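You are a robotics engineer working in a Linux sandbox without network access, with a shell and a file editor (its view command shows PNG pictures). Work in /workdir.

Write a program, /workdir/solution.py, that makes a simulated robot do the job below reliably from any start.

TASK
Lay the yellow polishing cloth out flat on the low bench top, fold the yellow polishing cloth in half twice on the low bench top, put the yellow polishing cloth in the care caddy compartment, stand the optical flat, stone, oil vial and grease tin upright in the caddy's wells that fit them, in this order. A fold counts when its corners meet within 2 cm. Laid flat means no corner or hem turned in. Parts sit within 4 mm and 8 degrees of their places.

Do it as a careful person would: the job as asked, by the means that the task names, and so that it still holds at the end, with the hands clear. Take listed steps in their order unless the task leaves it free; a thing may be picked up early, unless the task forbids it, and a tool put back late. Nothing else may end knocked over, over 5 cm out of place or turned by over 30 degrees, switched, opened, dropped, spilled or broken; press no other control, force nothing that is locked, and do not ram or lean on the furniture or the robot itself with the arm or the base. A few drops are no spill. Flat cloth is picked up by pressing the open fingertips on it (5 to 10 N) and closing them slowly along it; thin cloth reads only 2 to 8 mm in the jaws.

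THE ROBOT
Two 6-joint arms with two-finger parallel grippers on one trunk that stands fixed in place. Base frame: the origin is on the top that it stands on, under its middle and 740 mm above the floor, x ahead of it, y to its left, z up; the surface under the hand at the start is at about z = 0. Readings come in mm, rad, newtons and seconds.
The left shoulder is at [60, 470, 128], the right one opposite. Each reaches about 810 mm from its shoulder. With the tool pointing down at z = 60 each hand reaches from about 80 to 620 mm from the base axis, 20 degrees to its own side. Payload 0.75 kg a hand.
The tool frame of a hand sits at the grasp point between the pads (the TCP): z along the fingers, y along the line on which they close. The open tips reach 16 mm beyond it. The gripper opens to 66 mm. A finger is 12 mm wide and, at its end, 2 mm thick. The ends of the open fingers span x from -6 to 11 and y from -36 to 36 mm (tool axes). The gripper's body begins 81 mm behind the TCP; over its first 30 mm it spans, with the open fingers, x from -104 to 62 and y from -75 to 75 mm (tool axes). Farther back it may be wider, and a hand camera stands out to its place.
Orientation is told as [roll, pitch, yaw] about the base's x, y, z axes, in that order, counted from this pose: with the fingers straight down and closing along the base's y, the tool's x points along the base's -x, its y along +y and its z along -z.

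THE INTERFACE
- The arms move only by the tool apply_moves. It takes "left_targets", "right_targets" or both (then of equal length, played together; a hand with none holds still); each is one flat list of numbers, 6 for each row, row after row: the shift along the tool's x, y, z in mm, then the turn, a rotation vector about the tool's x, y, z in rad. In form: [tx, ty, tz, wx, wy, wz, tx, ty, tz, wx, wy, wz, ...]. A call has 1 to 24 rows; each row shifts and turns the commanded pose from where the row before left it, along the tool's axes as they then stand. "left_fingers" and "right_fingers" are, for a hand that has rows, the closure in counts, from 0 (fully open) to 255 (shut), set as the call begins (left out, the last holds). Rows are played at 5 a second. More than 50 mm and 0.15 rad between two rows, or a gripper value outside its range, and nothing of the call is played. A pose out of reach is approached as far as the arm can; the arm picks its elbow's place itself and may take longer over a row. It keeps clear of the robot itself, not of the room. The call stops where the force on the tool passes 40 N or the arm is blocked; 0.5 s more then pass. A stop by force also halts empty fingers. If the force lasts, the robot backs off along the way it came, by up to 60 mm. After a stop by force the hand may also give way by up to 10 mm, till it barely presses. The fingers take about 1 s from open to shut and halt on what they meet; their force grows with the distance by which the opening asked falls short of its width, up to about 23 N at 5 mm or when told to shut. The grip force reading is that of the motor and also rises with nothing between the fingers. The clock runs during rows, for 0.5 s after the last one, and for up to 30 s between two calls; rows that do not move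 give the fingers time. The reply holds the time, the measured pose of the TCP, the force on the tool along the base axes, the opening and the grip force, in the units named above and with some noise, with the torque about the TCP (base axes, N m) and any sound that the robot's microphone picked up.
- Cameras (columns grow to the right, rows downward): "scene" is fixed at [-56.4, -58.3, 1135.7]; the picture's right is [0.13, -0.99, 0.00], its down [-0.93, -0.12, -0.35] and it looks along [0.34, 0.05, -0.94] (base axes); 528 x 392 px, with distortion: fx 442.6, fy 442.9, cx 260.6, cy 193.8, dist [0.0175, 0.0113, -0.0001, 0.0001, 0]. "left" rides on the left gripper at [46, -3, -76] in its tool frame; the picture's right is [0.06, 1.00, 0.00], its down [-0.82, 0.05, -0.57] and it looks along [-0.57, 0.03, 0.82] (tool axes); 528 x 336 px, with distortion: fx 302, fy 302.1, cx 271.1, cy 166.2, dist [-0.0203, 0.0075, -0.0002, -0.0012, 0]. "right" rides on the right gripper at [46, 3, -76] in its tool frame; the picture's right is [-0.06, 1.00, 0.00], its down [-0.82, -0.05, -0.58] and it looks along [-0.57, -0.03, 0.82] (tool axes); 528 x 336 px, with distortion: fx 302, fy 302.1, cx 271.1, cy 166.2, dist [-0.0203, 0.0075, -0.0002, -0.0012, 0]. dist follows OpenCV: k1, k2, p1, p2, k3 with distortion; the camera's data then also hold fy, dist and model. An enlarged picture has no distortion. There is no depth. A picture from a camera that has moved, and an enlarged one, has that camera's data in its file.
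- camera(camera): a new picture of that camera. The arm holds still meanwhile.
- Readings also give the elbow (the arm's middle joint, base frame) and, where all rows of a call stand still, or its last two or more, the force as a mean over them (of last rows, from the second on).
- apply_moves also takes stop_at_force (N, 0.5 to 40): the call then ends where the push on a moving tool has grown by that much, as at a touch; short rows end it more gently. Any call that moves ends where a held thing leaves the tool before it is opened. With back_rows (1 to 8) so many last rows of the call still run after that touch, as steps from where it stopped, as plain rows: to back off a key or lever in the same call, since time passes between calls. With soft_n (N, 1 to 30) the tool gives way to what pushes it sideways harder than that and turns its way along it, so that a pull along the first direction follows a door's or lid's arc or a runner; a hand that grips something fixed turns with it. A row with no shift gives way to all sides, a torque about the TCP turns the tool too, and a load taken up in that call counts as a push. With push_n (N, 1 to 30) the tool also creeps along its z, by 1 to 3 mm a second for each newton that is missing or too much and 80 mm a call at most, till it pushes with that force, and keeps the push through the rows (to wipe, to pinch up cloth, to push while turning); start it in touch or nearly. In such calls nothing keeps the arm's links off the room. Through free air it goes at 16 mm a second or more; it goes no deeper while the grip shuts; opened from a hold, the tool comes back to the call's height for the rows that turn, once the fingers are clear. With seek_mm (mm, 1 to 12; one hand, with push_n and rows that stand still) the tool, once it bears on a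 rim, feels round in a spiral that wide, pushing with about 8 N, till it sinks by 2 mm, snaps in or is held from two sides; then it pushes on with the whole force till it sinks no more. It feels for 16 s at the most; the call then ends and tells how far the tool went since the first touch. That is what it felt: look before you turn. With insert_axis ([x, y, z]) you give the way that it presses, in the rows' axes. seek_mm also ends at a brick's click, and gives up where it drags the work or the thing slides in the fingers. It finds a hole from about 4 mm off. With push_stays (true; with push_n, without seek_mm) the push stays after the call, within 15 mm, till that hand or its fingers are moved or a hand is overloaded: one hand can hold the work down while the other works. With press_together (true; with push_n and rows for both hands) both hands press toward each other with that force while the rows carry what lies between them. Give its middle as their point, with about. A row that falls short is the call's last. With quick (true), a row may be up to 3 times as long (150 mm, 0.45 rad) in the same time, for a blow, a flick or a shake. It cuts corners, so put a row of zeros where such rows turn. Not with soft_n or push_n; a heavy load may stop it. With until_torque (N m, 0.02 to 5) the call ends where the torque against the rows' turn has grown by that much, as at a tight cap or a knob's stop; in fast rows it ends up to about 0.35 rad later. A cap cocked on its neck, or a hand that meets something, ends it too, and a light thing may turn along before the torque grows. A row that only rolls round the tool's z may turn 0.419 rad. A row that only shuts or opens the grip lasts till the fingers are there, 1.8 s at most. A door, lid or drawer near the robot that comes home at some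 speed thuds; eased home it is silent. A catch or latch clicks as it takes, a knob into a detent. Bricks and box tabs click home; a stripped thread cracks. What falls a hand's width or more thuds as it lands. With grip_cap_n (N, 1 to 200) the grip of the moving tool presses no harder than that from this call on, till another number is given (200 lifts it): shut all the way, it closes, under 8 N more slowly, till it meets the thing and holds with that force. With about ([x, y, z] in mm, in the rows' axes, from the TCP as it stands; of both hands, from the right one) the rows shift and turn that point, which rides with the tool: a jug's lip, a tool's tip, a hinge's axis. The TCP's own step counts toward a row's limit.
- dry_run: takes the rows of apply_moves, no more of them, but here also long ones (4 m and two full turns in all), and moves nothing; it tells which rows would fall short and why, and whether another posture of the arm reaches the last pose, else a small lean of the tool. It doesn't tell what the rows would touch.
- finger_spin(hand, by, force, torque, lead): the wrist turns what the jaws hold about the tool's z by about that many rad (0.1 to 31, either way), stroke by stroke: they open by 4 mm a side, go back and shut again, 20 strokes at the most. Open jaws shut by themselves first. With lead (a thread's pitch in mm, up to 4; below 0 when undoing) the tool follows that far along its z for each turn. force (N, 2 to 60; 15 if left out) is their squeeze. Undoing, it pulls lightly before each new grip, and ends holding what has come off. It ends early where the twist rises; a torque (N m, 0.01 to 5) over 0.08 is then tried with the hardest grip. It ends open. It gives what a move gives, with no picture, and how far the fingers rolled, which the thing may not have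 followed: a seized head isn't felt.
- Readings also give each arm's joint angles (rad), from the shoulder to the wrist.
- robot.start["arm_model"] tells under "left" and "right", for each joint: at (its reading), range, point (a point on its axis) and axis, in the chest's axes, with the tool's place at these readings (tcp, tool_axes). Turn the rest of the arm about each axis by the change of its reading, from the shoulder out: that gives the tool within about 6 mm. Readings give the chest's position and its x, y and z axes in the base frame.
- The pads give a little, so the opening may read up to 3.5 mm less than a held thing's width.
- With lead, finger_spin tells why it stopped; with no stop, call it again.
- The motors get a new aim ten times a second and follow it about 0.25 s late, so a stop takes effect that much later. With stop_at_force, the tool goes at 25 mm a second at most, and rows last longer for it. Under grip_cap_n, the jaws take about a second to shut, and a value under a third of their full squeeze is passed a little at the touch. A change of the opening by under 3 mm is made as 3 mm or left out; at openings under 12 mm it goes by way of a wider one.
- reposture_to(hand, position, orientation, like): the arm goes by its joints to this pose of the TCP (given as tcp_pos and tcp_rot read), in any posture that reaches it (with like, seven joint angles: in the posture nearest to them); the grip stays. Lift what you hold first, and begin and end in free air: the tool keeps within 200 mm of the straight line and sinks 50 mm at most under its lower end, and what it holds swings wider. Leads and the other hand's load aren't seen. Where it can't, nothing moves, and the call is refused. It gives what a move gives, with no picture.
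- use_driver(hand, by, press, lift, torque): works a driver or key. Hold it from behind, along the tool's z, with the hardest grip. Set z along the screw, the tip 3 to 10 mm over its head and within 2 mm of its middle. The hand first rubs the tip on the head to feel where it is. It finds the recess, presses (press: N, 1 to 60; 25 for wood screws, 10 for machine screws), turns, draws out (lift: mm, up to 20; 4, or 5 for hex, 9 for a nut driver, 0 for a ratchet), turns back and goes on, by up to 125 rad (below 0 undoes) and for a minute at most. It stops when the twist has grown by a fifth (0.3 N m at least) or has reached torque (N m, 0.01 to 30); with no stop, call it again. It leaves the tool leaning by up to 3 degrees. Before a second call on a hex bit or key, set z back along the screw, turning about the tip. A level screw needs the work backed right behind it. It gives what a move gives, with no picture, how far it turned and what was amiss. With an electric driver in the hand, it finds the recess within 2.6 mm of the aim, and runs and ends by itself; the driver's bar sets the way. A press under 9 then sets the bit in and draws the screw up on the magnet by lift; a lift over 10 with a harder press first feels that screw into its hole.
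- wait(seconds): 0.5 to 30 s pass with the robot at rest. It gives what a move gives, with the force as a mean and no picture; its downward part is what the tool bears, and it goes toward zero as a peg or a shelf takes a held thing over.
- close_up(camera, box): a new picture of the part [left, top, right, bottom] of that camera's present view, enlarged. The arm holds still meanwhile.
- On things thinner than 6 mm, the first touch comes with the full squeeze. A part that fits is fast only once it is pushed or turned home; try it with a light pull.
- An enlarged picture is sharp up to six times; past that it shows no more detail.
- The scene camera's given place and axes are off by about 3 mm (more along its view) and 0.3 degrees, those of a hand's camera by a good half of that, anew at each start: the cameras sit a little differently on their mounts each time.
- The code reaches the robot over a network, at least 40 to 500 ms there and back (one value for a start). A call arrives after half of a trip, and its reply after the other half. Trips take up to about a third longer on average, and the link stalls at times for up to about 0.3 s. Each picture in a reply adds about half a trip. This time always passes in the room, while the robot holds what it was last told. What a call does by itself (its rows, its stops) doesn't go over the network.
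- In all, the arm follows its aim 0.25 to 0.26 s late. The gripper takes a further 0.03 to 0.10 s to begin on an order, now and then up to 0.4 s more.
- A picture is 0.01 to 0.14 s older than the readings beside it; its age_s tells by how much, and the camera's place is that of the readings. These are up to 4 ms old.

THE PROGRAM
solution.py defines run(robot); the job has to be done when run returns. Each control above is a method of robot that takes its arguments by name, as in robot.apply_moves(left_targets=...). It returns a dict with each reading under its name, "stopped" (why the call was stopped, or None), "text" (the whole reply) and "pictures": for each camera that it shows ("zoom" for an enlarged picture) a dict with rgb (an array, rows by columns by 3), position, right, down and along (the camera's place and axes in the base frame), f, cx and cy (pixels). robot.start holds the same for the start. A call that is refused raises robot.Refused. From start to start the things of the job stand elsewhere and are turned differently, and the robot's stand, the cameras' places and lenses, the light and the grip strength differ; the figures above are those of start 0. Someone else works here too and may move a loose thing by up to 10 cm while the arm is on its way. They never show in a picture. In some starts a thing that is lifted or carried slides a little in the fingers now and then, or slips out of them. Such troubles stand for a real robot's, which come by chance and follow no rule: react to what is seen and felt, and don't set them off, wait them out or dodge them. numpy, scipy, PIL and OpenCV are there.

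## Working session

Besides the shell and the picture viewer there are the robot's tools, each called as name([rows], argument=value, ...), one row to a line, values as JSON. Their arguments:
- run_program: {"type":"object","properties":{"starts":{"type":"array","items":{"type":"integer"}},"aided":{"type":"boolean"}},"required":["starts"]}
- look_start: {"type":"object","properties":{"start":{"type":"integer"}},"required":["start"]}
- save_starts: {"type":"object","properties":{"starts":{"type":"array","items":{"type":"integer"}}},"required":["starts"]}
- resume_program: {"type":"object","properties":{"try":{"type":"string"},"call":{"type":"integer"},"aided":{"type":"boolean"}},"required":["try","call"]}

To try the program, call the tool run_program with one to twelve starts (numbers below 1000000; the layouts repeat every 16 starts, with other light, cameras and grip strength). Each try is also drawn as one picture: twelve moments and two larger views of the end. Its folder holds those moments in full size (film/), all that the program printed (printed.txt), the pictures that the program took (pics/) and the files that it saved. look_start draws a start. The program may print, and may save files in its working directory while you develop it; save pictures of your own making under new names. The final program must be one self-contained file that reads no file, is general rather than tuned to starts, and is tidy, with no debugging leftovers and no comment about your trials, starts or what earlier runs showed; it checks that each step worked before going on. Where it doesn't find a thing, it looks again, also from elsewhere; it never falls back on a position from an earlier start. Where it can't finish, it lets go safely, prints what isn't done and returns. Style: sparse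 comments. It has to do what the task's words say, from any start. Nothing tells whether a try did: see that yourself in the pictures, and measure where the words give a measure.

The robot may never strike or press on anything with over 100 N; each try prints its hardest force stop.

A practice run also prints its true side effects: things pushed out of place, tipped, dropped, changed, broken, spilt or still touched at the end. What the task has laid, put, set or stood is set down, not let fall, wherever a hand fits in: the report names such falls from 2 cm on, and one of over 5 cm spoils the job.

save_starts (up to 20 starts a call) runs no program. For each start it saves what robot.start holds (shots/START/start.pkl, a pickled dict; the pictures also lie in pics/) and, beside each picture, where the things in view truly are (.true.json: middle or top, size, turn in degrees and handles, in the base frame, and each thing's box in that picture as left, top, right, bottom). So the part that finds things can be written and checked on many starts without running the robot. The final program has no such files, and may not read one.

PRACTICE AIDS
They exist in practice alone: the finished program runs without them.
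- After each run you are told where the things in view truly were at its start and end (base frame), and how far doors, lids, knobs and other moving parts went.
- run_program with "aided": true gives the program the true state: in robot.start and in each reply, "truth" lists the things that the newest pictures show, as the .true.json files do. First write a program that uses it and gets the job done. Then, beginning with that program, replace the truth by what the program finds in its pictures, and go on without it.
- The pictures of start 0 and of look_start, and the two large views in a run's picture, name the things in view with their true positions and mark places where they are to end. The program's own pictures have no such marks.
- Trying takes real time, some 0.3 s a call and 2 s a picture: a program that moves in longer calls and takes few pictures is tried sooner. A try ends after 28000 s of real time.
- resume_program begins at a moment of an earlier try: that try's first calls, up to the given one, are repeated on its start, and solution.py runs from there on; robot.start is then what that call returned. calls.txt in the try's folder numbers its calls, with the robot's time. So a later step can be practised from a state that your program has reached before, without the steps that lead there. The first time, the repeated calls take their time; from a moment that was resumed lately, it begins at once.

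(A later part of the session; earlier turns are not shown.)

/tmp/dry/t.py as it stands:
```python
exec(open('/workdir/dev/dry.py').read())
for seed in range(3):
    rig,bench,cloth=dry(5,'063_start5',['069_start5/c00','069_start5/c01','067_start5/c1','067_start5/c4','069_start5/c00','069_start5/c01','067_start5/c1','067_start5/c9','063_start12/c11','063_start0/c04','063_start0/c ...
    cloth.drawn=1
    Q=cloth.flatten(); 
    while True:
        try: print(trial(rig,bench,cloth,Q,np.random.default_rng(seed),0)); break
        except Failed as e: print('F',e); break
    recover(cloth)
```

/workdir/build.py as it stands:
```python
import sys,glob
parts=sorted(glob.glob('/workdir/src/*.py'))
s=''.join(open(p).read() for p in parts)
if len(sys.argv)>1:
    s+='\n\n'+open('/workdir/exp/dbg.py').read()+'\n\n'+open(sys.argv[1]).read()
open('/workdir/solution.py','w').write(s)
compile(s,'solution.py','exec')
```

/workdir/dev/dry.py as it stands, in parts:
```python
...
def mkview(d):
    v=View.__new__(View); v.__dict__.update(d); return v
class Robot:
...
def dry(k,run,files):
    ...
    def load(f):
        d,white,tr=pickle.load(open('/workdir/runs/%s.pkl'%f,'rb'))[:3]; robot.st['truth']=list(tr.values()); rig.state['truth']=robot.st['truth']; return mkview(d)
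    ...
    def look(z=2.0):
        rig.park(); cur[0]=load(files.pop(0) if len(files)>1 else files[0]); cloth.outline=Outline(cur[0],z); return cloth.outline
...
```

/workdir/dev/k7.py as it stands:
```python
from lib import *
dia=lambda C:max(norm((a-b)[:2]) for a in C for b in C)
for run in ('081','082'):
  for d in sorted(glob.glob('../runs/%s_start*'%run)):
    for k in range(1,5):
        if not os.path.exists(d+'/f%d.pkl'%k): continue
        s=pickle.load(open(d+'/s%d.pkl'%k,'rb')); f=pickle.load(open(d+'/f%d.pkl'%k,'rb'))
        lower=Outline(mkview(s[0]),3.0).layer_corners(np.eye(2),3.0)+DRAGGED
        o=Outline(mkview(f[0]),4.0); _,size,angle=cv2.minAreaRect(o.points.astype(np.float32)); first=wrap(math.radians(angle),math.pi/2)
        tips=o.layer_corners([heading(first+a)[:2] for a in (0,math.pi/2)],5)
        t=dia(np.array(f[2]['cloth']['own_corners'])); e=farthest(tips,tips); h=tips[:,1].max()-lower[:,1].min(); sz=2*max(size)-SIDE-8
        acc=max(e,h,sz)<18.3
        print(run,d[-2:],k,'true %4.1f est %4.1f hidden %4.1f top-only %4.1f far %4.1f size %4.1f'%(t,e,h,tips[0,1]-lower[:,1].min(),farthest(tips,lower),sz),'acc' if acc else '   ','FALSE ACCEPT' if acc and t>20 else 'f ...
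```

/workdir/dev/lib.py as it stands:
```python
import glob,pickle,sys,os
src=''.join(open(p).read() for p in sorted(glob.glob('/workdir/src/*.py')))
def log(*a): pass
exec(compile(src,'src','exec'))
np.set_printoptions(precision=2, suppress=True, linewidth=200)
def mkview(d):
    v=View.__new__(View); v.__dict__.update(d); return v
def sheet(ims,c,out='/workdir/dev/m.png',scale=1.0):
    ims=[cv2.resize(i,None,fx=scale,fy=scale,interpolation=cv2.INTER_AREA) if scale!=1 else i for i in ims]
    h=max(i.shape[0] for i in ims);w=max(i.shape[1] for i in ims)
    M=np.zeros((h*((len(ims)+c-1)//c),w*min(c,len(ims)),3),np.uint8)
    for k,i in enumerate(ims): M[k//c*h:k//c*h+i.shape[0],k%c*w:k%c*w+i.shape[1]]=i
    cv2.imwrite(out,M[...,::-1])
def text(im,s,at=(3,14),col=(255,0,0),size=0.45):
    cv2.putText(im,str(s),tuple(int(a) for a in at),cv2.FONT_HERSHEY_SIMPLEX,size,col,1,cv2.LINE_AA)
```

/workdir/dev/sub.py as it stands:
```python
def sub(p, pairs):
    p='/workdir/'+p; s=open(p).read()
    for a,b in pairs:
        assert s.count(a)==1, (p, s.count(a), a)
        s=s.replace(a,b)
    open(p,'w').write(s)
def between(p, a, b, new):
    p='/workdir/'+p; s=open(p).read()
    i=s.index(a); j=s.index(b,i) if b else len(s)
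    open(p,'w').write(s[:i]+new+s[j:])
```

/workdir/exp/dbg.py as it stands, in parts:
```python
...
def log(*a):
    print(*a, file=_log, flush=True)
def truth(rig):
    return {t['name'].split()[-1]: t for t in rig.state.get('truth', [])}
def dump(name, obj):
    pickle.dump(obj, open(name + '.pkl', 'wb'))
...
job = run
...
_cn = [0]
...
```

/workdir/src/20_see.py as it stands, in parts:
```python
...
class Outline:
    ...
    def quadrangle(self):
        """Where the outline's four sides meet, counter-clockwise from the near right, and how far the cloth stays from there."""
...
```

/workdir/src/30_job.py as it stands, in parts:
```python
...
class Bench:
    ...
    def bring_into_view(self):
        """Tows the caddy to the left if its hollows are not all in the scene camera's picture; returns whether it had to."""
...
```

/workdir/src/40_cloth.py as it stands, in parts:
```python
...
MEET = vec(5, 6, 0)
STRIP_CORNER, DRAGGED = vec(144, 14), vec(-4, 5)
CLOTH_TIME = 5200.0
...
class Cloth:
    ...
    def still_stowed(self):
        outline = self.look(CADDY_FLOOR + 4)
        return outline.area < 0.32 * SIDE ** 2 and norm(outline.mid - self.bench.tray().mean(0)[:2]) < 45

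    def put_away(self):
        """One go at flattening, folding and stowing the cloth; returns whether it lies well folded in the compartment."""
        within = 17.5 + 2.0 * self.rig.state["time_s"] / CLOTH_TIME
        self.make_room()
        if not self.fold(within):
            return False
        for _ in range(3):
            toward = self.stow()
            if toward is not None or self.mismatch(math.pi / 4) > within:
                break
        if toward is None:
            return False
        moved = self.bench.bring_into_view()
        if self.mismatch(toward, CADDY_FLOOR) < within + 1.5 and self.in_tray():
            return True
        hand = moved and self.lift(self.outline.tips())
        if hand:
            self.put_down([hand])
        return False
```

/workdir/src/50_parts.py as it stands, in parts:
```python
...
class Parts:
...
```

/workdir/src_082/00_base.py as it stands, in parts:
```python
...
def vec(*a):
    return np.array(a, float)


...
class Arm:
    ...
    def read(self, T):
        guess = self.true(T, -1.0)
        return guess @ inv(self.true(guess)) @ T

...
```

```bash
cd /workdir; cat src/50_parts.py; cat exp/dbg.py; cat dev/tmp/t.py; cat dev/dry.py
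```

```text
# ---------------------------------------------------------------- standing the parts in their wells

STAGE = vec(275, 0)
HOVER = 55.0
LEANS = np.arange(-0.675, 0.91, 0.075)


def backed(T, by):
    return shifted(T, -by * T[:3, 2])


def is_upright(T):
    return T[2, 2] > 0.97


def grasps(name, T):
    """Poses that grip the part, each with the part's width there and a drawback."""
    half, axis = HALF[name], T[:3, 2]
    if name == "stone":
        lines = [(T[:3, k], 2 * half[k], 0.1 * k + abs(T[2, k])) for k in range(3) if abs(T[2, k]) < 0.6]
    elif is_upright(T):
        lines = [(heading(a), 2 * half[0], 0.0) for a in np.radians(np.arange(0, 180, 15))]
    else:
        lines = [(unit(np.cross(axis, UP)), 2 * half[0], 0.0)] if axis[2] > -0.97 else [(heading(a), 2 * half[0], 0.0) for a in range(3)]
        lines += [(axis, 2 * half[2], 1.0)] * int(abs(axis[2]) < 0.1 and name != "vial")
    for (line, width, drawback), side, lean in itertools.product(lines, (1, -1), LEANS[1::2] if is_upright(T) else LEANS):
        y, z = side * line, unit(line[2] * line - UP)
        R = turn(-lean * y) @ np.column_stack([np.cross(y, z), y, z])
        if is_upright(T):
            tip = T[:3, 3] + UP * (max(20.0, half[2]) - half[2] + 6 * math.cos(lean)) + 6 * R[:, 2]
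            yield tip_pose(tip, R), width, drawback + 0.5 * abs(lean)
            continue
        room = T[2, 3] - 3 - 5 * abs(R[2, 0]) - abs(line[2]) * (width / 2 + 8)
        deepest = min(8.0, (min(room, height_of(name, T[:3, :3]) - 3 - 5 * abs(R[2, 0]))) / -R[2, 2])
        for depth in (deepest, deepest - 6, deepest - 11):
            if depth > -4:
                yield tip_pose(T[:3, 3] + depth * R[:, 2], R), width, drawback + 0.5 * abs(lean) + 0.12 * (deepest - depth)


def hide(view, points):
    outline = cv2.convexHull(view.project(points).clip(-2000, 2000).round().astype(np.int32))
    view.hidden = view.hidden | (cv2.dilate(cv2.fillConvexPoly(np.zeros(view.hidden.shape, np.uint8), outline, 1), disc(5)) > 0)


def sight(name, view, T, reach, free):
    """Finds the part anew within reach of where it was; returns its pose and how well it fits."""
    layers = layers_of(name, [view])
    shifts = Grid((-reach, -reach), (reach + 1, reach + 1)).points().reshape(-1, 2) @ free[:2, :3]
    T = shifted(T, shifts[(contrasts(name, layers, T, shifts, 1.5) - 0.004 * np.linalg.norm(shifts, axis=1)).argmax()])
    T = refine(name, layers, T, (3, 2, 1.5, 1), free)
    return T, contrast(name, layers, T)


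class Parts:
    def __init__(self, bench):
        self.bench, self.rig = bench, bench.rig
        self.random, self.whim, self.holder, self.taken_from = np.random.default_rng(0), 0.0, None, None

    def zoom(self, P, half):
        return self.rig.zoom(np.vstack([level(rectangle(P[:2], half), z) for z in (0, 80)]))

    def viewpoints(self, P):
        """The hand that can look at this place from two sides, and its poses for that."""
        heights = self.bench.heights()
        for hand in sorted(HANDS, key=lambda h: norm((P - self.rig.arm[h].shoulder)[:2])):
            arm = self.rig.arm[hand]
            poses = [stretch_to(arm, at(P - 55 * heading(yaw), 112), pointing_down(yaw)) for yaw in np.radians(np.arange(0, 360, 15))]
            poses = [T for T in poses if ease(arm, [T]) > 0.04 and norm((T[:3, 3] - arm.shoulder)[:2]) > 195
                     and clearance(heights, T, FULL_OPEN) > 8]
            if poses:
                off = self.whim * self.random.normal()
                return hand, [min(poses, key=lambda T: abs(arm.inverse(T)[0][5] - roll - off)) for roll in (-1.1, 1.1)]
        return None, []

    def find(self, name):
        """Looks for the part where it was and then everywhere, and fits its pose from three sides."""
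        bench, rig = self.bench, self.rig
        bench.overview()
        last = bench.parts.pop(name, None)
        searches = [] if last is None else [lambda: [self.zoom(last[:3, 3], 70)],
                                            lambda: rig.tiles(last[:2, 3] - 150, last[:2, 3] + 150, 260)]
        for search in searches + [lambda: rig.tiles((40, -700), (660, 580), 300)]:
            for spot, view, T, _ in list(bench.spots(name, search())):
                hand, poses = self.viewpoints(spot)
                views = [view]
                for pose_ in poses:
                    rig.travel({hand: pose_}, 128, fingers={hand: FULL_OPEN})
                    views.append(rig.look(hand))
                for view in views:
                    view.floor = bench.sill(spot)
                T, quality = fit_part(name, views, spot, bench.floors(spot))
                log(" found", name, T[:3, 3], T[:3, 2].round(2).tolist(), round(quality, 2), [v.fixed for v in views[1:]])
                dbg_part(rig, name, views, T)
                if quality > 0.5:
                    bench.parts[name] = self.top_up(name, T, views)
                    return bench.parts[name]
            bench.overview()
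        raise Failed("the %s is not to be seen" % name)

    def top_up(self, name, T, views):
        """Settles which end is the top, for parts whose outline does not tell."""
        if name in ("flat", "stone"):
            board = self.bench.board
            away = 0.0 if board is None else unit(at(board[:3, :3] @ (apply(inv(board), T[:3, 3]) / BOARD_HALF ** 2), 0)) @ T[:3, 2]
            glass = glass_up(views, T) if name == "flat" else 0.0
            log("  top", round(glass, 3), round(away, 2))
            if 100 * glass + 2 * T[2, 2] + 0.5 * away < 0:
                return T @ pose(0, turn([0, math.pi, 0]))
        return T

    def rating(self, hand, T, width, heights):
        """How well the hand gets to this grip, or None if it does not."""
        arm, hover = self.rig.arm[hand], backed(T, HOVER)
        comfort = ease(arm, [T, hover, shifted(T, 60 * UP)])
        if comfort <= 0:
            return None
        gap = min(clearance(heights, T, min(width + 16, FULL_OPEN)), clearance(heights, hover, FULL_OPEN) + 3)
        if gap > 1:
            return 5 * comfort + min(gap, 14) / 14 - 0.1 * abs(arm.inverse(T)[0][5]) + self.whim * self.random.random()

    def best_move(self, name, goals, heights, steady=False):
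        """The hand, grip, width and goal with which the part is best taken and set down."""
        T, around, picks, best = self.bench.parts[name], self.bench.heights(name), [], (-np.inf,)
        for hand, (grip, width, drawback) in itertools.product(HANDS, list(grasps(name, T))):
            tilted = [(goal @ inv(T) @ grip)[2, :3] for goal in goals[:1]]
            if not goals or abs(tilted[0][1]) > 0.2 or tilted[0][2] > (-0.9 if steady else -0.55):
                continue
            rating = self.rating(hand, grip, width, around)
            if rating is not None:
                picks.append((rating - drawback, hand, grip, width))
        for score, hand, grip, width in sorted(picks, key=lambda pick: -pick[0])[:24]:
            for goal in goals:
                place = goal @ inv(T) @ grip
                rating = self.rating(hand, place, width - 6, heights)
                if rating is not None and score + rating - 0.5 * math.acos(min(1.0, -place[2, 2])) > best[0]:
                    best = (score + rating - 0.5 * math.acos(min(1.0, -place[2, 2])), hand, grip, width, goal)
        return best[1:]

    def plan_seating(self, name):
        if not is_upright(self.bench.parts[name]):
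            return None
        yaws = np.radians(np.arange(0, 360, 180 if name == "stone" else 15))
        return self.best_move(name, [self.bench.well(name, yaw) for yaw in yaws], self.bench.heights(name, "caddy"), True)

    def handy(self, name, T):
        """Whether the part stands, or lies so that a hand can take it at the slant needed to stand it up."""
        slanted = [grip for grip, _, _ in grasps(name, T) if -0.8 < grip[:3, 2] @ T[:3, 2] < -0.72]
        return is_upright(T) or any(ease(arm, [grip, backed(grip, HOVER)]) > 0.1 for arm in self.rig.arm.values() for grip in slanted)

    def plan_staging(self, name):
        """A move to the free middle of the bench that stands the part up, or else lays it there more handily."""
        T, P = self.bench.parts[name], MAP.points()
        score = np.minimum(self.bench.room(name), 130) - 0.4 * np.linalg.norm(P - STAGE - 60 * self.whim * self.random.normal(size=2), axis=2)
        spot = P[np.unravel_index(score.argmax(), score.shape)]
        tilt = math.acos(np.clip(T[2, 2], -1, 1))
        across = T[:3, 1] if tilt > 2.9 else unit(np.cross(T[:3, 2], UP))
        for by in (tilt, 0.0) if tilt < 1.85 else (tilt - math.pi / 2, 0.0):
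            R = turn(across * by) @ T[:3, :3]
            goals = [pose(at(spot, height_of(name, R)), turn(yaw * UP) @ R) for yaw in np.radians(np.arange(0, 360, 20))]
            plan = self.best_move(name, [goal for goal in goals if self.handy(name, goal)], self.bench.heights(name))
            if plan:
                return plan
        raise Failed("the %s cannot be gripped where it is" % name)

    def holds(self, hand, width):
        return abs(self.rig.width(hand) - width + 1.5) < 4.5

    def take(self, name, hand, grip, width):
        """Grips the part; returns where it sits in the hand, or None if it was not where it had been seen."""
        rig, T = self.rig, self.bench.parts[name]
        rig.park(other(hand))
        rig.travel({hand: backed(grip, HOVER)}, 140, fingers={hand: FULL_OPEN})
        view = rig.look(hand)
        view.floor = self.bench.sill(T[:3, 3])
        seen, quality = sight(name, view, T, 8, SLIDE)
        log("  hover", seen[:3, 3] - T[:3, 3], round(math.degrees(norm(turn_of(seen[:3, :3] @ T[:3, :3].T)))), round(quality, 2), view.fixed)
        dbg_part(rig, name, [view], seen)
        if quality < 0.45:
            return None
        grip = seen @ inv(T) @ grip
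        opening = min(width + 16, FULL_OPEN)
        if not rig.lower({hand: grip}, (36, 18, 7, 0), -grip[:3, 2], fingers={hand: opening}):
            rig.grip({hand: 0}, 5)
            log("  grip", rig.width(hand), width, rig.where(hand)[:3, 3] - grip[:3, 3])
            if self.holds(hand, width):
                self.holder, held = hand, inv(rig.where(hand)) @ seen
                held[1, 3] = 0.0
                return self.in_hand(name, hand, held, SLIDE, 0.0)
        self.release(hand, opening)
        return None

    def release(self, hand, opening):
        rig, self.holder = self.rig, None
        rig.grip({hand: min(opening, FULL_OPEN)}, 3)
        rig.follow({hand: [rig.within_reach(hand, shifted(backed(rig.where(hand), HOVER), 12 * UP))]}, 14)

    def abandon(self):
        """Lets a part that is still held down till it rests, and lets go."""
        hand = self.holder
        if hand:
            for _ in range(3):
                self.rig.press({hand: [None] * 24}, 4)
            self.release(hand, FULL_OPEN)

    def carry(self, name, hand, held, goal):
        """Brings the part to the goal, as low as the things on the way allow."""
        rig, heights, hull = self.rig, self.bench.heights(name), apply(held, hull_of(name))
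        end = goal @ inv(held)
        for height in np.arange(max(rig.where(hand)[2, 3] + 20, end[2, 3]), 200, 12):
            way = rig.route({hand: end}, height)[hand][:-1]
            marks = [between(A, B, s) for A, B in zip(way, way[1:]) for s in (0, 0.25, 0.5, 0.75)]
            if all(clearance(heights, T, rig.width(hand)) > 7 and gap_over(heights, apply(T, hull), 12) > 7
                   and apply(T, hull)[:, 2].min() > 10 for T in marks):
                break
        log("  carry", height)
        rig.follow({hand: way[:1]}, 14)
        try:
            rig.travel({hand: end}, height, 28)
        except Failed:
            if rig.width(hand) > 8:
                raise

    def in_hand(self, name, hand, held, free, gain):
        """Where the part sits in the hand: as before, unless the camera shows a place that fits better by gain."""
        view = self.rig.look(hand)
        T = self.rig.where(hand)
        before = contrast(name, layers_of(name, [view]), T @ held)
        seen, quality = sight(name, view, T @ held, 8 if gain else 2, free)
        D = inv(T) @ seen
        log("  held", (D - held)[:3, 3], round(math.degrees(norm(turn_of(D[:3, :3] @ held[:3, :3].T))), 1), round(before, 2), round(quality, 2), view.fixed, self.rig.width(hand))
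        dbg_part(self.rig, name, [view], seen)
        return inv(T) @ seen if quality > max(0.55 + gain, before + gain) else held

    def set_down(self, name, hand, held, width, goal):
        rig = self.rig
        self.carry(name, hand, held, shifted(goal, 22 * UP))
        holding = self.holds(hand, width)
        if holding:
            x, y, z = rig.where(hand)[:3, :3].T
            held = self.in_hand(name, hand, held, np.array([[*x, 0, 0, 0], [*z, 0, 0, 0], [0, 0, 0, *y]]), 0.15)
            rig.lower({hand: goal @ inv(held)}, (12, 4, 0, -1))
            log("  down", (rig.where(hand) @ held - goal)[:3, 3])
        self.bench.parts[name] = goal
        self.release(hand, width + 20)
        return holding

    def sink(self, hand, T):
        """Lets the hand down to the pose, feeling for the well if the part bears on its rim."""
        rig, down = self.rig, (-T[2, :3]).tolist()
        above = lambda: (rig.where(hand) - T)[2, 3]
        for _ in range(3):
            before = above()
            rig.play({hand: [None] * 10}, push_n=4, insert_axis=down)
            log("  pushed", (rig.where(hand) - T)[:3, 3])
            if above() < 2 or above() > before - 2:
                break
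        if above() > 4:
            rig.play({hand: [None] * 5}, push_n=8, seek_mm=4, insert_axis=down)
            log("  sought", (rig.where(hand) - T)[:3, 3], rig.state["stopped"])
        return above() < 8

    def insert(self, name, hand, held, width, goal):
        """Puts the part in its well, which it finds from the hand; returns whether it went down to the floor."""
        rig, bench, depth = self.rig, self.bench, CADDY_TOP - CADDY_FLOOR
        self.carry(name, hand, held, shifted(goal, (depth + 20) * UP))
        if not self.holds(hand, width):
            self.release(hand, FULL_OPEN)
            return False
        view = rig.look(hand)
        for other_name, T in {**bench.parts, name: rig.where(hand) @ held}.items():
            if norm(T[:3, 3] - goal[:3, 3]) < 200:
                hide(view, apply(T, hull_of(other_name)))
        caddy, share, _ = fit_caddy([view], bench.caddy, bench.filled, (5, 3, 2, 1.2))
        seen = caddy @ inv(bench.caddy) @ goal
        log("  well", (seen - goal)[:3, 3], round(math.degrees(yaw_of(caddy) - yaw_of(bench.caddy)), 1), round(share, 2))
        dbg_caddy(view, caddy)
        if share > 0.25 and norm((seen - goal)[:3, 3]) < 9:
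            T = seen @ inv(held)
            rig.lower({hand: T}, (depth + 12, depth + 7, depth + 3))
            log("  above", (rig.where(hand) - T)[:3, 3])
            if self.sink(hand, T) and self.holds(hand, width):
                bench.parts[name] = goal
                self.release(hand, width + 8)
                return True
        rig.follow({hand: [rig.within_reach(hand, shifted(rig.where(hand), 40 * UP))]}, 14)
        self.set_down(name, hand, held, width, self.taken_from)
        return False

    def seated(self, name):
        """Whether the scene camera shows the part upright on its well's floor."""
        well = self.bench.well(name)
        view = self.zoom(well[:3, 3], 50)
        view.floor = CADDY_TOP + 2
        T, quality = sight(name, view, well, 6, SLIDE)
        log(" seated", name, (T - well)[:3, 3], round(quality, 2))
        # The dark flat hardly stands out from its well; if it does not show, the push to the floor has to tell.
        if name == "flat" and quality < 0.25:
            return True
        return quality > (0.25 if name == "flat" else 0.4) and norm((T - well)[:3, 3]) < 4.5

    def seat(self, name):
        bench, staged = self.bench, False
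        for attempt in range(9):
            self.whim = min(0.2 * max(attempt - 2, 0), 0.8)
            if not staged:
                T = self.find(name)
                if is_upright(T) and norm((T - bench.well(name))[:3, 3] * (1, 1, 0.5)) < 4:
                    return bench.filled.append(name)
            plan = self.plan_seating(name)
            if plan:
                bench.find_caddy()
                plan = self.plan_seating(name)
            hand, grip, width, goal = plan or self.plan_staging(name)
            log(" move", name, hand, bool(plan), tip_of(grip), grip[:3, 2].round(2).tolist(), goal[:3, 3], "t", self.rig.state["time_s"])
            self.taken_from, staged = bench.parts[name], False
            held = self.take(name, hand, grip, width)
            if held is None:
                continue
            if not plan:
                staged = self.set_down(name, hand, held, width, goal) and is_upright(goal)
            elif self.insert(name, hand, held, width, goal):
                bench.find_caddy()
                if self.seated(name):
                    return bench.filled.append(name)
        raise Failed("the %s is not in its well" % name)
import pickle, time
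np.set_printoptions(precision=1, suppress=True, linewidth=200)
_log = open('log.txt', 'a')
def log(*a):
    print(*a, file=_log, flush=True)
def truth(rig):
    return {t['name'].split()[-1]: t for t in rig.state.get('truth', [])}
def dump(name, obj):
    pickle.dump(obj, open(name + '.pkl', 'wb'))
def save(name, view):
    cv2.imwrite(name + '.png', (view.rgb if hasattr(view, 'rgb') else view)[..., ::-1])
def corners(rig):
    return np.array(truth(rig)['cloth']['own_corners'])
def box(c, a, b=None, zs=(0,)):
    b = a if b is None else b
    return np.array([[c[0] + i * a, c[1] + j * b, z] for i in (-1, 1) for j in (-1, 1) for z in zs])
def show(cloth, name):
    rig = cloth.rig; sh = cloth.outline
    g = Grid(sh.mid - 240, sh.mid + 240, 1.0)
    im = g.warp(sh.view, sh.view.rgb, 2)
    for t in sh.tips():
        c = tuple(g.to_cell(t['at']).astype(int).tolist()); cv2.circle(im, c, 5, (255, 0, 0), 1)
    if truth(rig):
        C = corners(rig)
        for k, c in enumerate(C): cv2.drawMarker(im, tuple(g.to_cell(c).astype(int).tolist()), (0, 0, 255), cv2.MARKER_CROSS, 9, 2)
        log(name, C.astype(int).tolist(), 'sides', np.linalg.norm(C - np.roll(C, -1, 0), axis=1), truth(rig)['cloth']['lies_open'], 'top', truth(rig)['cloth']['top_z'])
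    log(name, 'area', round(sh.area), 't', rig.state['time_s'], 'call', rig.calls)
    save(name, im[::-1, ::-1])
    dump(name, (sh.view.__dict__, rig.white, truth(rig)))
_call = Rig.call
def _counted(self, name, **a):
    self.calls = getattr(self, 'calls', 0) + 1
    r = _call(self, name, **a)
    if r.get('stopped'): log('    STOP', self.calls, r['stopped'], [self.width(h) for h in HANDS])
    return r
Rig.call = _counted
def true_left_limit(rig):
    T = truth(rig); b = T['board']
    ys = [apply(flat_pose(*b['centre'][:2], math.radians(b['yaw'])), level(rectangle((0, 0), vec(130, 40))))[:, 1].min()]
    ys += [T[n]['centre'][1] - 38 for n in ('flat', 'stone', 'vial', 'tin') if n in T]
    return min(170, min(ys) - 15)
_play = Rig.play
def _checked(self, paths, fingers=None, **o):
    s = _play(self, paths, fingers, **o)
    for h, p in paths.items():
        if p[-1] is not None and not s and norm(p[-1][:3, 3] - self.where(h)[:3, 3]) > 30:
            log('SHORT', h, p[-1][:3, 3], self.where(h)[:3, 3], 'call', self.calls, [l for l in self.state['text'].split('\n') if not l.startswith(('left', 'right', 'chest', 'time', 'truth'))][:3])
    return s
Rig.play = _checked
def variant():
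    L=eval(open('/workdir/exp/var.txt').read())
    if isinstance(L,dict): return L
    k=int(open('/workdir/exp/count.txt').read()); open('/workdir/exp/count.txt','w').write(str(k+1))
    V={**L[0],**L[k%len(L)]}; log(V); return V
def rect(cloth,name):
    sh=cloth.look(); show(cloth,name)
    r=cv2.minAreaRect(sh.points.astype(np.float32)); log('rect',np.r_[r[0],r[1],r[2]]); return r
def st(rig,name):
    rig.picture('scene'); log('  ',name,corners(rig).astype(int).tolist(),[rig.width(h) for h in HANDS],[tip_of(rig.where(h)).round().astype(int).tolist() for h in HANDS])

def dump_cal(rig):
    dump('cal', ((rig.speckles.map.astype(np.float16), rig.speckles.known), {h: (rig.arm[h].fit, rig.arm[h].doubt) for h in HANDS}, rig.scene.__dict__, rig.mount_error, rig.scene_scale))
def restore(rig, run):
    c = pickle.load(open('/workdir/runs/%s/cal.pkl' % run, 'rb')); (m, k), fits, scene = c[:3]
    rig.speckles = Speckles([], Grid((0, -560), (680, 600))); rig.speckles.map, rig.speckles.known = m.astype(np.float32), k
    for h in HANDS: rig.arm[h].fit, rig.arm[h].doubt = fits[h]
    rig.scene.__dict__.update(scene); rig.white = rig.scene.white = white_of(rig.scene)
    if len(c) > 4: rig.scene_scale = c[4]
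    if len(c) > 3: rig.mount_error = c[3]
    else:
        for h,x in (('left',vec(1.0,2.0,0.4)),('right',vec(-0.3,-0.6,-0.6))):
            rig.mount_error[h]=x; rig.arm[h].fit[12:15]+=x/1.5

_n = [0]
def dbg_low(view, rays):
    im = view.rgb.copy()
    for r in rays: cv2.circle(im, tuple(view.project(r[1]).astype(int).tolist()), 5, (255, 0, 0), 1)
    _n[0] += 1; save('low%02d' % _n[0], im[::-1, ::-1])

def dbg_zoom(rig, name, mid, half):
    v = rig.zoom(level(vec(*mid) + rectangle((0, 0), half))); save(name, v); dump(name, (v.__dict__, rig.white, truth(rig)))

_pn = [0]
def dbg_part(rig, name, views, T):
    _pn[0] += 1; ims = []
    for v in views:
        im = v.rgb.copy()
        for b in BANDS[name]:
            P, D = rim_of(name, b, apply(inv(T), v.eye))
            for q in v.project(apply(T, P)):
                if abs(q).max() < 5000: cv2.circle(im, (int(q[0] + .5), int(q[1] + .5)), 1, (255, 0, 255), -1)
        ims.append(cv2.resize(im, (528, 336)))
    save('p%02d' % _pn[0], np.hstack(ims)); dump('p%02d' % _pn[0], (name, [v.__dict__ for v in views], T, truth(rig)))
    t = truth(rig).get(name)
    if t: log('    truth', t['centre'], t['yaw'], t['tilt'], 'p%02d' % _pn[0])
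def dbg_caddy(v, T):
    im = v.rgb.copy(); im[v.hidden] //= 2
    for o in [rectangle(TRAY_MID, TRAY_HALF)] + [well_outline(n) for n in WELLS]:
        for q in v.project(apply(T, level(along_outline(o, 4.0, 2.0)[0], CADDY_TOP))):
            if abs(q).max() < 5000: cv2.circle(im, (int(q[0] + .5), int(q[1] + .5)), 1, (0, 255, 255), -1)
    save('w%02d' % _pn[0], im); dump('w%02d' % _pn[0], (v.__dict__, T))

job = run
def run(robot):
    import traceback
    try: main(robot)
    except Exception as e:
        log('CRASH', traceback.format_exc()); print('CRASH', e)

_cn = [0]
def dbg_state(cloth, Q, gaps, sides, short):
    show(cloth, 'c%02d' % _cn[0]); _cn[0] += 1; log('   quad', sides, gaps, short)

def snap(rig, name, mid, half):
    v = rig.zoom(level(vec(*mid) + rectangle((0, 0), half))); dump(name, (v.__dict__, rig.white, truth(rig), {h: rig.where(h) for h in HANDS})); return v

def spread_of(C):
    return max(norm(a[:2] - b[:2]) for a in C for b in C)

def setup(robot, RUN):
    rig = Rig(robot); restore(rig, RUN); bench = Bench(rig)
    bench.home, bench.caddy, bench.board, bench.parts, y = pickle.load(open('/workdir/runs/%s/bench.pkl' % RUN, 'rb'))
    return rig, bench, Cloth(bench)

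REC = []
def st(rig, name):
    if not truth(rig): return
    rig.picture('scene'); C = corners(rig)
    if name == 'flat':
        REC[:] = np.argsort([bearing(c[:2] - C[:, :2].mean(0)) for c in C])[[3, 2, 1, 0]]
    if not REC: return
    C = C[REC]; f = lambda a: '(' + ','.join('%d' % round(x) for x in a) + ')'
    if name == 'flat': log(' FOLD flat e %.1f' % ((norm(C[1] - C[3]) - norm(C[0] - C[2])) / 2 ** .5), 'z', C[:, 2], 'call', rig.calls)
    elif name in ('hung', 'ramp', 'laid', 'left'): log('  ', name, 'L2-L1', f(C[1] - C[0]), 'L3-L4', f(C[2] - C[3]), 'L1', f(C[0]), 'L4', f(C[3]), *[f(tip_of(rig.where(h))) for h in HANDS])
_fn = [0]
def dbg_strip(cloth, strip, lower, end):
    _fn[0] += 1; dump('s%d' % _fn[0], (strip.view.__dict__, cloth.rig.white, truth(cloth.rig)))
    log(' STRIP', _fn[0], 'est %.1f' % farthest(lower, lower), 'corner', lower[0] - end[:2])
def dbg_fold(cloth, tips, size, z, under=None):
    nm = ('g%d' if z else 'f%d') % _fn[0]; dump(nm, (cloth.outline.view.__dict__, cloth.rig.white, truth(cloth.rig)))
    s = ''
    if truth(cloth.rig) and REC:
        C = corners(cloth.rig)[REC]; f = lambda a: '(' + ','.join('%d' % round(x) for x in a) + ')'
        R = turn([0, 0, math.pi / 4 - bearing(C.mean(0)[:2] - cloth.outline.mid)]) if z else np.eye(3)
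        s = '%.1f rel L4: ' % spread_of(C) + ' '.join(f(R @ (c - C[3])) for c in C[:3])
    log(' STOWED' if z else ' FOLDED', _fn[0], 'est %.1f' % farthest(tips, tips), 'true', s, np.round(size), 'hidden', None if under is None else round(tips[:, 1].max() - under[:, 1].min(), 1), tips.round().astype(int).tolist(), 'call', cloth.rig.calls, 't', cloth.rig.state['time_s'])
def dbg_curl(cloth, view):
    dump('h%d' % _fn[0], (view.__dict__, cloth.top_corner, cloth.outline.view.eye, truth(cloth.rig)))
    try: log(' CURL %.1f' % cloth.curl(view), view.fixed, corners(cloth.rig)[:, 2] if truth(cloth.rig) else '')
    except Exception as e: log(' CURL failed', e)
def dbg_trouble():
    import traceback
    log('FAILED', traceback.format_exc())
def dbg_done(rig, name):
    log('DONE', name, rig.calls, rig.state['time_s'])
exec(open('/workdir/dev/dry.py').read())
rig,bench,cloth=dry(0,'070_start0',['080_start0/c00','080_start0/c01','080_start0/f0','080_start0/f0','070_start0/g0'])
d=pickle.load(open('/workdir/runs/080_start0/s0.pkl','rb'))[0]; rig.zoom=lambda P: mkview(d)
dump_cal=lambda rig: None
cloth.mm=cloth.mismatch
cloth.mismatch=lambda *a: cloth.mm(*a)-8
print(cloth.put_away()); print(cloth.still_stowed())
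import sys,pickle,glob
exec(compile(open('/workdir/solution.py').read(),'solution.py','exec'))
def mkview(d):
    v=View.__new__(View); v.__dict__.update(d); return v
class Robot:
    class Refused(Exception): pass
    def __init__(s,k):
        s.start=pickle.load(open(f'/workdir/shots/{k}/start.pkl','rb')); s.st={k:v for k,v in s.start.items() if k!='pictures'}; s.st['text']=''; s.st['stopped']=None
    def T(s,h): return pose(s.st[h+'_tcp_pos'],Rotation.from_euler('xyz',s.st[h+'_tcp_rot']).as_matrix()@DOWN_AXES)
    def put(s,h,T):
        s.st[h+'_tcp_pos']=T[:3,3].tolist(); s.st[h+'_tcp_rot']=Rotation.from_matrix(T[:3,:3]@DOWN_AXES).as_euler('xyz').tolist()
    def apply_moves(s,**a):
        n=0
        for h in HANDS:
            if h+'_targets' in a:
                T=s.T(h); rows=np.reshape(a[h+'_targets'],(-1,6)); n=len(rows); assert 1<=n<=24
                for r in rows:
                    assert norm(r[:3])<=50 and norm(r[3:])<=0.15,(r,)
                    T=T@pose(r[:3],turn(r[3:]))
                if 'push_n' in a: T=shifted(T,-UP*tip_of(T)[2])
                s.put(h,T)
                if h+'_fingers' in a: s.st[h+'_grip_width']=max(2.7,66*(1-a[h+'_fingers']/255))
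        s.st['time_s']+=0.2*n+0.9
        return dict(s.st)
    def reposture_to(s,hand,position,orientation,like=None):
        s.st[hand+'_tcp_pos']=position; s.st[hand+'_tcp_rot']=orientation; return dict(s.st)
    def camera(s,camera): return {**s.st,'pictures':s.start['pictures']}
def dry(k,run,files):
    robot=Robot(k); rig=Rig(robot); bench=Bench(rig)
    bench.home,bench.caddy,bench.board,bench.parts,y=pickle.load(open('/workdir/runs/%s/bench.pkl'%run,'rb'))
    cloth=Cloth(bench); files=list(files)
    def load(f):
        d,white,tr=pickle.load(open('/workdir/runs/%s.pkl'%f,'rb'))[:3]; robot.st['truth']=list(tr.values()); rig.state['truth']=robot.st['truth']; return mkview(d)
    cur=[load(files[0])]
    def look(z=2.0):
        rig.park(); cur[0]=load(files.pop(0) if len(files)>1 else files[0]); cloth.outline=Outline(cur[0],z); return cloth.outline
    cloth.look=look; rig.zoom=lambda P: cur[0]; bench.find_caddy=lambda *a: bench.caddy
    return rig,bench,cloth
```

```bash
cd /workdir/dev; timeout 200 python3 k7.py 2>&1 | tail -50
```

```text
081 16 1 true 18.8 est 19.3 hidden  9.7 top-only -6.1 far 11.3 size  7.0     
081 16 2 true 12.2 est 11.3 hidden  8.0 top-only  0.8 far 12.0 size  5.0 acc 
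081 18 1 true 15.5 est 15.3 hidden 10.8 top-only -2.6 far 11.4 size  6.8 acc 
081 19 1 true 20.0 est 21.6 hidden  9.0 top-only -5.2 far 13.8 size 11.1     
081 19 2 true 18.7 est 17.2 hidden  7.2 top-only -9.6 far 13.0 size  5.0 acc 
081 19 3 true 11.0 est 10.4 hidden  6.0 top-only  0.4 far  9.2 size  5.3 acc 
081 20 1 true 16.6 est 11.6 hidden 11.9 top-only  0.5 far 12.0 size 17.0 acc 
081 21 1 true 17.5 est 18.7 hidden  9.8 top-only -5.5 far 11.1 size  7.0     false reject
081 21 2 true 15.0 est 15.8 hidden  5.9 top-only  1.5 far 11.9 size 11.0 acc 
081 22 1 true  7.2 est  7.3 hidden  4.1 top-only  4.0 far  6.1 size  1.0 acc 
081 23 1 true 23.3 est 21.6 hidden 12.3 top-only -1.3 far 19.3 size 19.6     
081 23 2 true 19.7 est 20.2 hidden 11.5 top-only  4.9 far 14.8 size 18.2     
081 23 3 true 29.1 est 26.6 hidden 29.7 top-only 11.0 far 35.1 size 22.2     
081 25 2 true 19.2 est 18.3 hidden 24.2 top-only  7.1 far 24.5 size  9.0     
081 25 3 true 19.8 est 17.1 hidden 25.9 top-only  9.0 far 26.1 size  2.9     
081 27 1 true  9.2 est  3.8 hidden  8.6 top-only  8.6 far  8.6 size  2.7 acc 
081 28 1 true 17.5 est 19.2 hidden 21.4 top-only 13.4 far 39.2 size  4.1     false reject
081 28 2 true 44.9 est 29.7 hidden 26.3 top-only 26.3 far 30.9 size 27.7     
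081 28 3 true 36.0 est 20.0 hidden 30.0 top-only 10.5 far 32.5 size 19.4     
081 29 1 true 16.1 est 13.0 hidden 17.8 top-only 17.8 far 19.3 size  5.9 acc 
081 29 2 true 18.4 est 18.0 hidden 15.9 top-only  2.1 far 17.7 size 15.3 acc 
081 30 1 true 14.6 est 12.5 hidden  5.6 top-only -5.7 far  7.9 size  9.0 acc 
082 32 1 true 17.7 est 18.9 hidden 16.6 top-only  0.1 far 19.2 size  9.7     false reject
082 32 2 true 26.2 est  2.8 hidden 18.1 top-only 18.1 far 18.8 size  8.7 acc FALSE ACCEPT
082 32 3 true 26.0 est 26.2 hidden 27.7 top-only 11.5 far 32.2 size 17.3     
082 33 1 true 16.5 est 12.9 hidden 27.0 top-only 25.2 far 33.4 size  0.7     false reject
082 34 1 true 10.0 est 10.7 hidden 10.8 top-only  8.3 far 16.6 size  7.7 acc 
082 35 1 true 43.0 est 43.2 hidden 45.9 top-only 24.4 far 69.8 size 41.9     
082 36 1 true 12.6 est 13.4 hidden 22.5 top-only 11.1 far 26.1 size 12.3     false reject
082 37 1 true 18.4 est 20.0 hidden 23.6 top-only 15.4 far 35.1 size  5.7     
082 37 2 true 22.8 est 24.0 hidden 24.6 top-only  5.4 far 26.0 size  7.3     
082 38 1 true 29.4 est 13.6 hidden 25.2 top-only 16.8 far 28.6 size 18.6     
082 38 2 true 24.0 est 12.4 hidden 26.2 top-only 19.1 far 28.1 size 10.5     
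082 39 1 true 33.1 est 32.0 hidden 28.7 top-only 12.0 far 31.8 size 21.2     
082 39 2 true 15.7 est 11.1 hidden 14.6 top-only 14.6 far 15.4 size 13.8 acc 
082 41 1 true 24.1 est 25.8 hidden 20.5 top-only  7.3 far 28.7 size 17.5     
082 41 2 true 23.0 est 14.1 hidden 29.7 top-only 21.3 far 31.4 size  5.1     
082 42 1 true 20.5 est 12.8 hidden 29.0 top-only 16.9 far 31.3 size 16.3     
082 43 1 true  8.6 est  2.4 hidden  7.8 top-only  7.8 far  8.6 size  7.0 acc 
```

```bash
cd /workdir/dev; cat > ed.py <<'E'
from sub import *
sub('src/40_cloth.py',[("vec(144, 14), vec(-4, 5)","vec(144, 14), vec(-4, 3.5)"),
("within = 17.5 + 2.0 * self.rig.state[\"time_s\"] / CLOTH_TIME","within = 17.5 + self.rig.state[\"time_s\"] / 3000")])
E
python3 ed.py; cd ..; cat > exp/e59.py <<'E'
class TimeUp(Exception): pass
_state = dbg_state
def dbg_state(cloth, *a):
    if not _cn[0]:
        dump_cal(cloth.rig); b = cloth.bench; dump('bench', (b.home, b.caddy, b.board, b.parts, cloth.y))
    _state(cloth, *a)
    if truth(cloth.rig) and cloth.rig.state['time_s'] > 1450: raise TimeUp
_find = Parts.find
def find(self, name):
    if truth(self.rig) and self.rig.state['time_s'] > 1620: raise TimeUp
    return _find(self, name)
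Parts.find = find

def main(robot):
    try: job(robot)
    except TimeUp: log('TIMEUP'); print('time up')
E
python3 build.py exp/e59.py; cd dev/tmp; cat > t.py <<'E'
exec(open('/workdir/dev/dry.py').read())
rig,bench,cloth=dry(0,'070_start0',['080_start0/c00','080_start0/c01','080_start0/f0','080_start0/f0','070_start0/g0'])
d=pickle.load(open('/workdir/runs/080_start0/s0.pkl','rb'))[0]; rig.zoom=lambda P: mkview(d)
dump_cal=lambda rig: None
cloth.mm=cloth.mismatch
cloth.mismatch=lambda *a,**k: cloth.mm(*a,**k)-30
bench.slide_caddy=lambda place,within=12: print('slide',place()[:2,3],bench.caddy[:2,3])
print(cloth.put_away()); print(cloth.still_stowed()); print(bench.bring_into_view())
E
rm -f log.txt; timeout 300 python3 t.py; tail -25 log.txt
```

```text
slide [ 402.2 -451.6] [ 402.2 -451.6]
 pair 4.7 [378.1 113.9] [225.3 110.5] 313 True
  plan (array([ 0., 30.]), array([-0.5,  0. ]), np.float64(-1.0), np.float64(89.0)) 0.0
  pinch [('left', array([-1.6,  1.9,  0. ]), 2.7), ('right', array([-0.8, -2.4,  0. ]), 2.7)]
   gap 163 163
   gap 272 272
   gap 272 272
c03 [[381, 112, 8], [385, 100, 7], [379, 113, 1], [381, 119, 3]] sides [12.7 15.5  6.6  8.6] 0.27 top 16.0
c03 area 24849 t 116.9 call 53
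   quad [154.4 161.8 157.8 154.5] [2.3 4.6 3.7 0.4] [227.5 213.4]
 pair 4.5 [378.1 113.9] [225.3 110.5] 313 True
  plan (array([ 0., 30.]), array([-0.5,  0. ]), np.float64(-1.0), np.float64(89.0)) 0.0
  pinch [('left', array([-1.6,  1.9,  0. ]), 2.7), ('right', array([-0.8, -2.4,  0. ]), 2.7)]
   gap 163 163
   gap 272 272
   gap 272 272
c04 [[359, -326, 14], [378, -322, 11], [357, -324, 6], [358, -323, 8]] sides [19.6 21.7  2.4  6.8] 0.26 top 31.0
c04 area 25150 t 174.3 call 76
   quad [151.  147.  170.9 168. ] [ 2.3  2.1  2.5 10.1] [226.8 209. ]
 lift right [ 480.6 -395.5    0. ]
  pinch [('right', array([-2.5, -0.4,  0. ]), 2.7)]
  catch [(array([230.6, 368.3, 390.3]), 2.3437142008433856e-13)]
  catch [(array([230.6, 368.3, 390.3]), 8.526512829121202e-14)]
  catch [(array([230.6, 368.3, 390.3]), 1.1718571004216928e-13)]
  catch [(array([230.6, 368.3, 390.3]), 2.842170943040401e-14)]
  catch [(array([230.6, 368.3, 390.3]), 5.684341886080802e-14)]
Traceback (most recent call last):
  File "/workdir/dev/tmp/t.py", line 8, in <module>
    print(cloth.put_away()); print(cloth.still_stowed()); print(bench.bring_into_view())
          ~~~~~~~~~~~~~~^^
  File "solution.py", line 1970, in put_away
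  File "solution.py", line 1916, in fold
  File "solution.py", line 1816, in flatten
  File "solution.py", line 1797, in step
  File "solution.py", line 1634, in shake_out
  File "solution.py", line 1507, in put_down
  File "solution.py", line 449, in follow
  File "solution.py", line 2433, in _checked
  File "solution.py", line 420, in play
Failed: the right hand cannot reach [339. -16. 243.]
```

```bash
cd /workdir/dev/tmp; cat > t.py <<'E'
exec(open('/workdir/dev/dry.py').read())
rig,bench,cloth=dry(0,'070_start0',['080_start0/c01','080_start0/f0','080_start0/f0','070_start0/g0'])
d=pickle.load(open('/workdir/runs/080_start0/s0.pkl','rb'))[0]; rig.zoom=lambda P: mkview(d)
dump_cal=lambda rig: None
cloth.mm=cloth.mismatch
cloth.mismatch=lambda *a,**k: cloth.mm(*a,**k)-30
cloth.flatten=lambda: cloth.look().quadrangle()[0]
bench.slide_caddy=lambda place,within=12: print('slide',place()[:2,3],bench.caddy[:2,3])
print(cloth.put_away()); print(cloth.still_stowed()); print(bench.bring_into_view())
E
rm -f log.txt; timeout 300 python3 t.py
```

```text
slide [ 402.2 -451.6] [ 402.2 -451.6]
True
True
False
```

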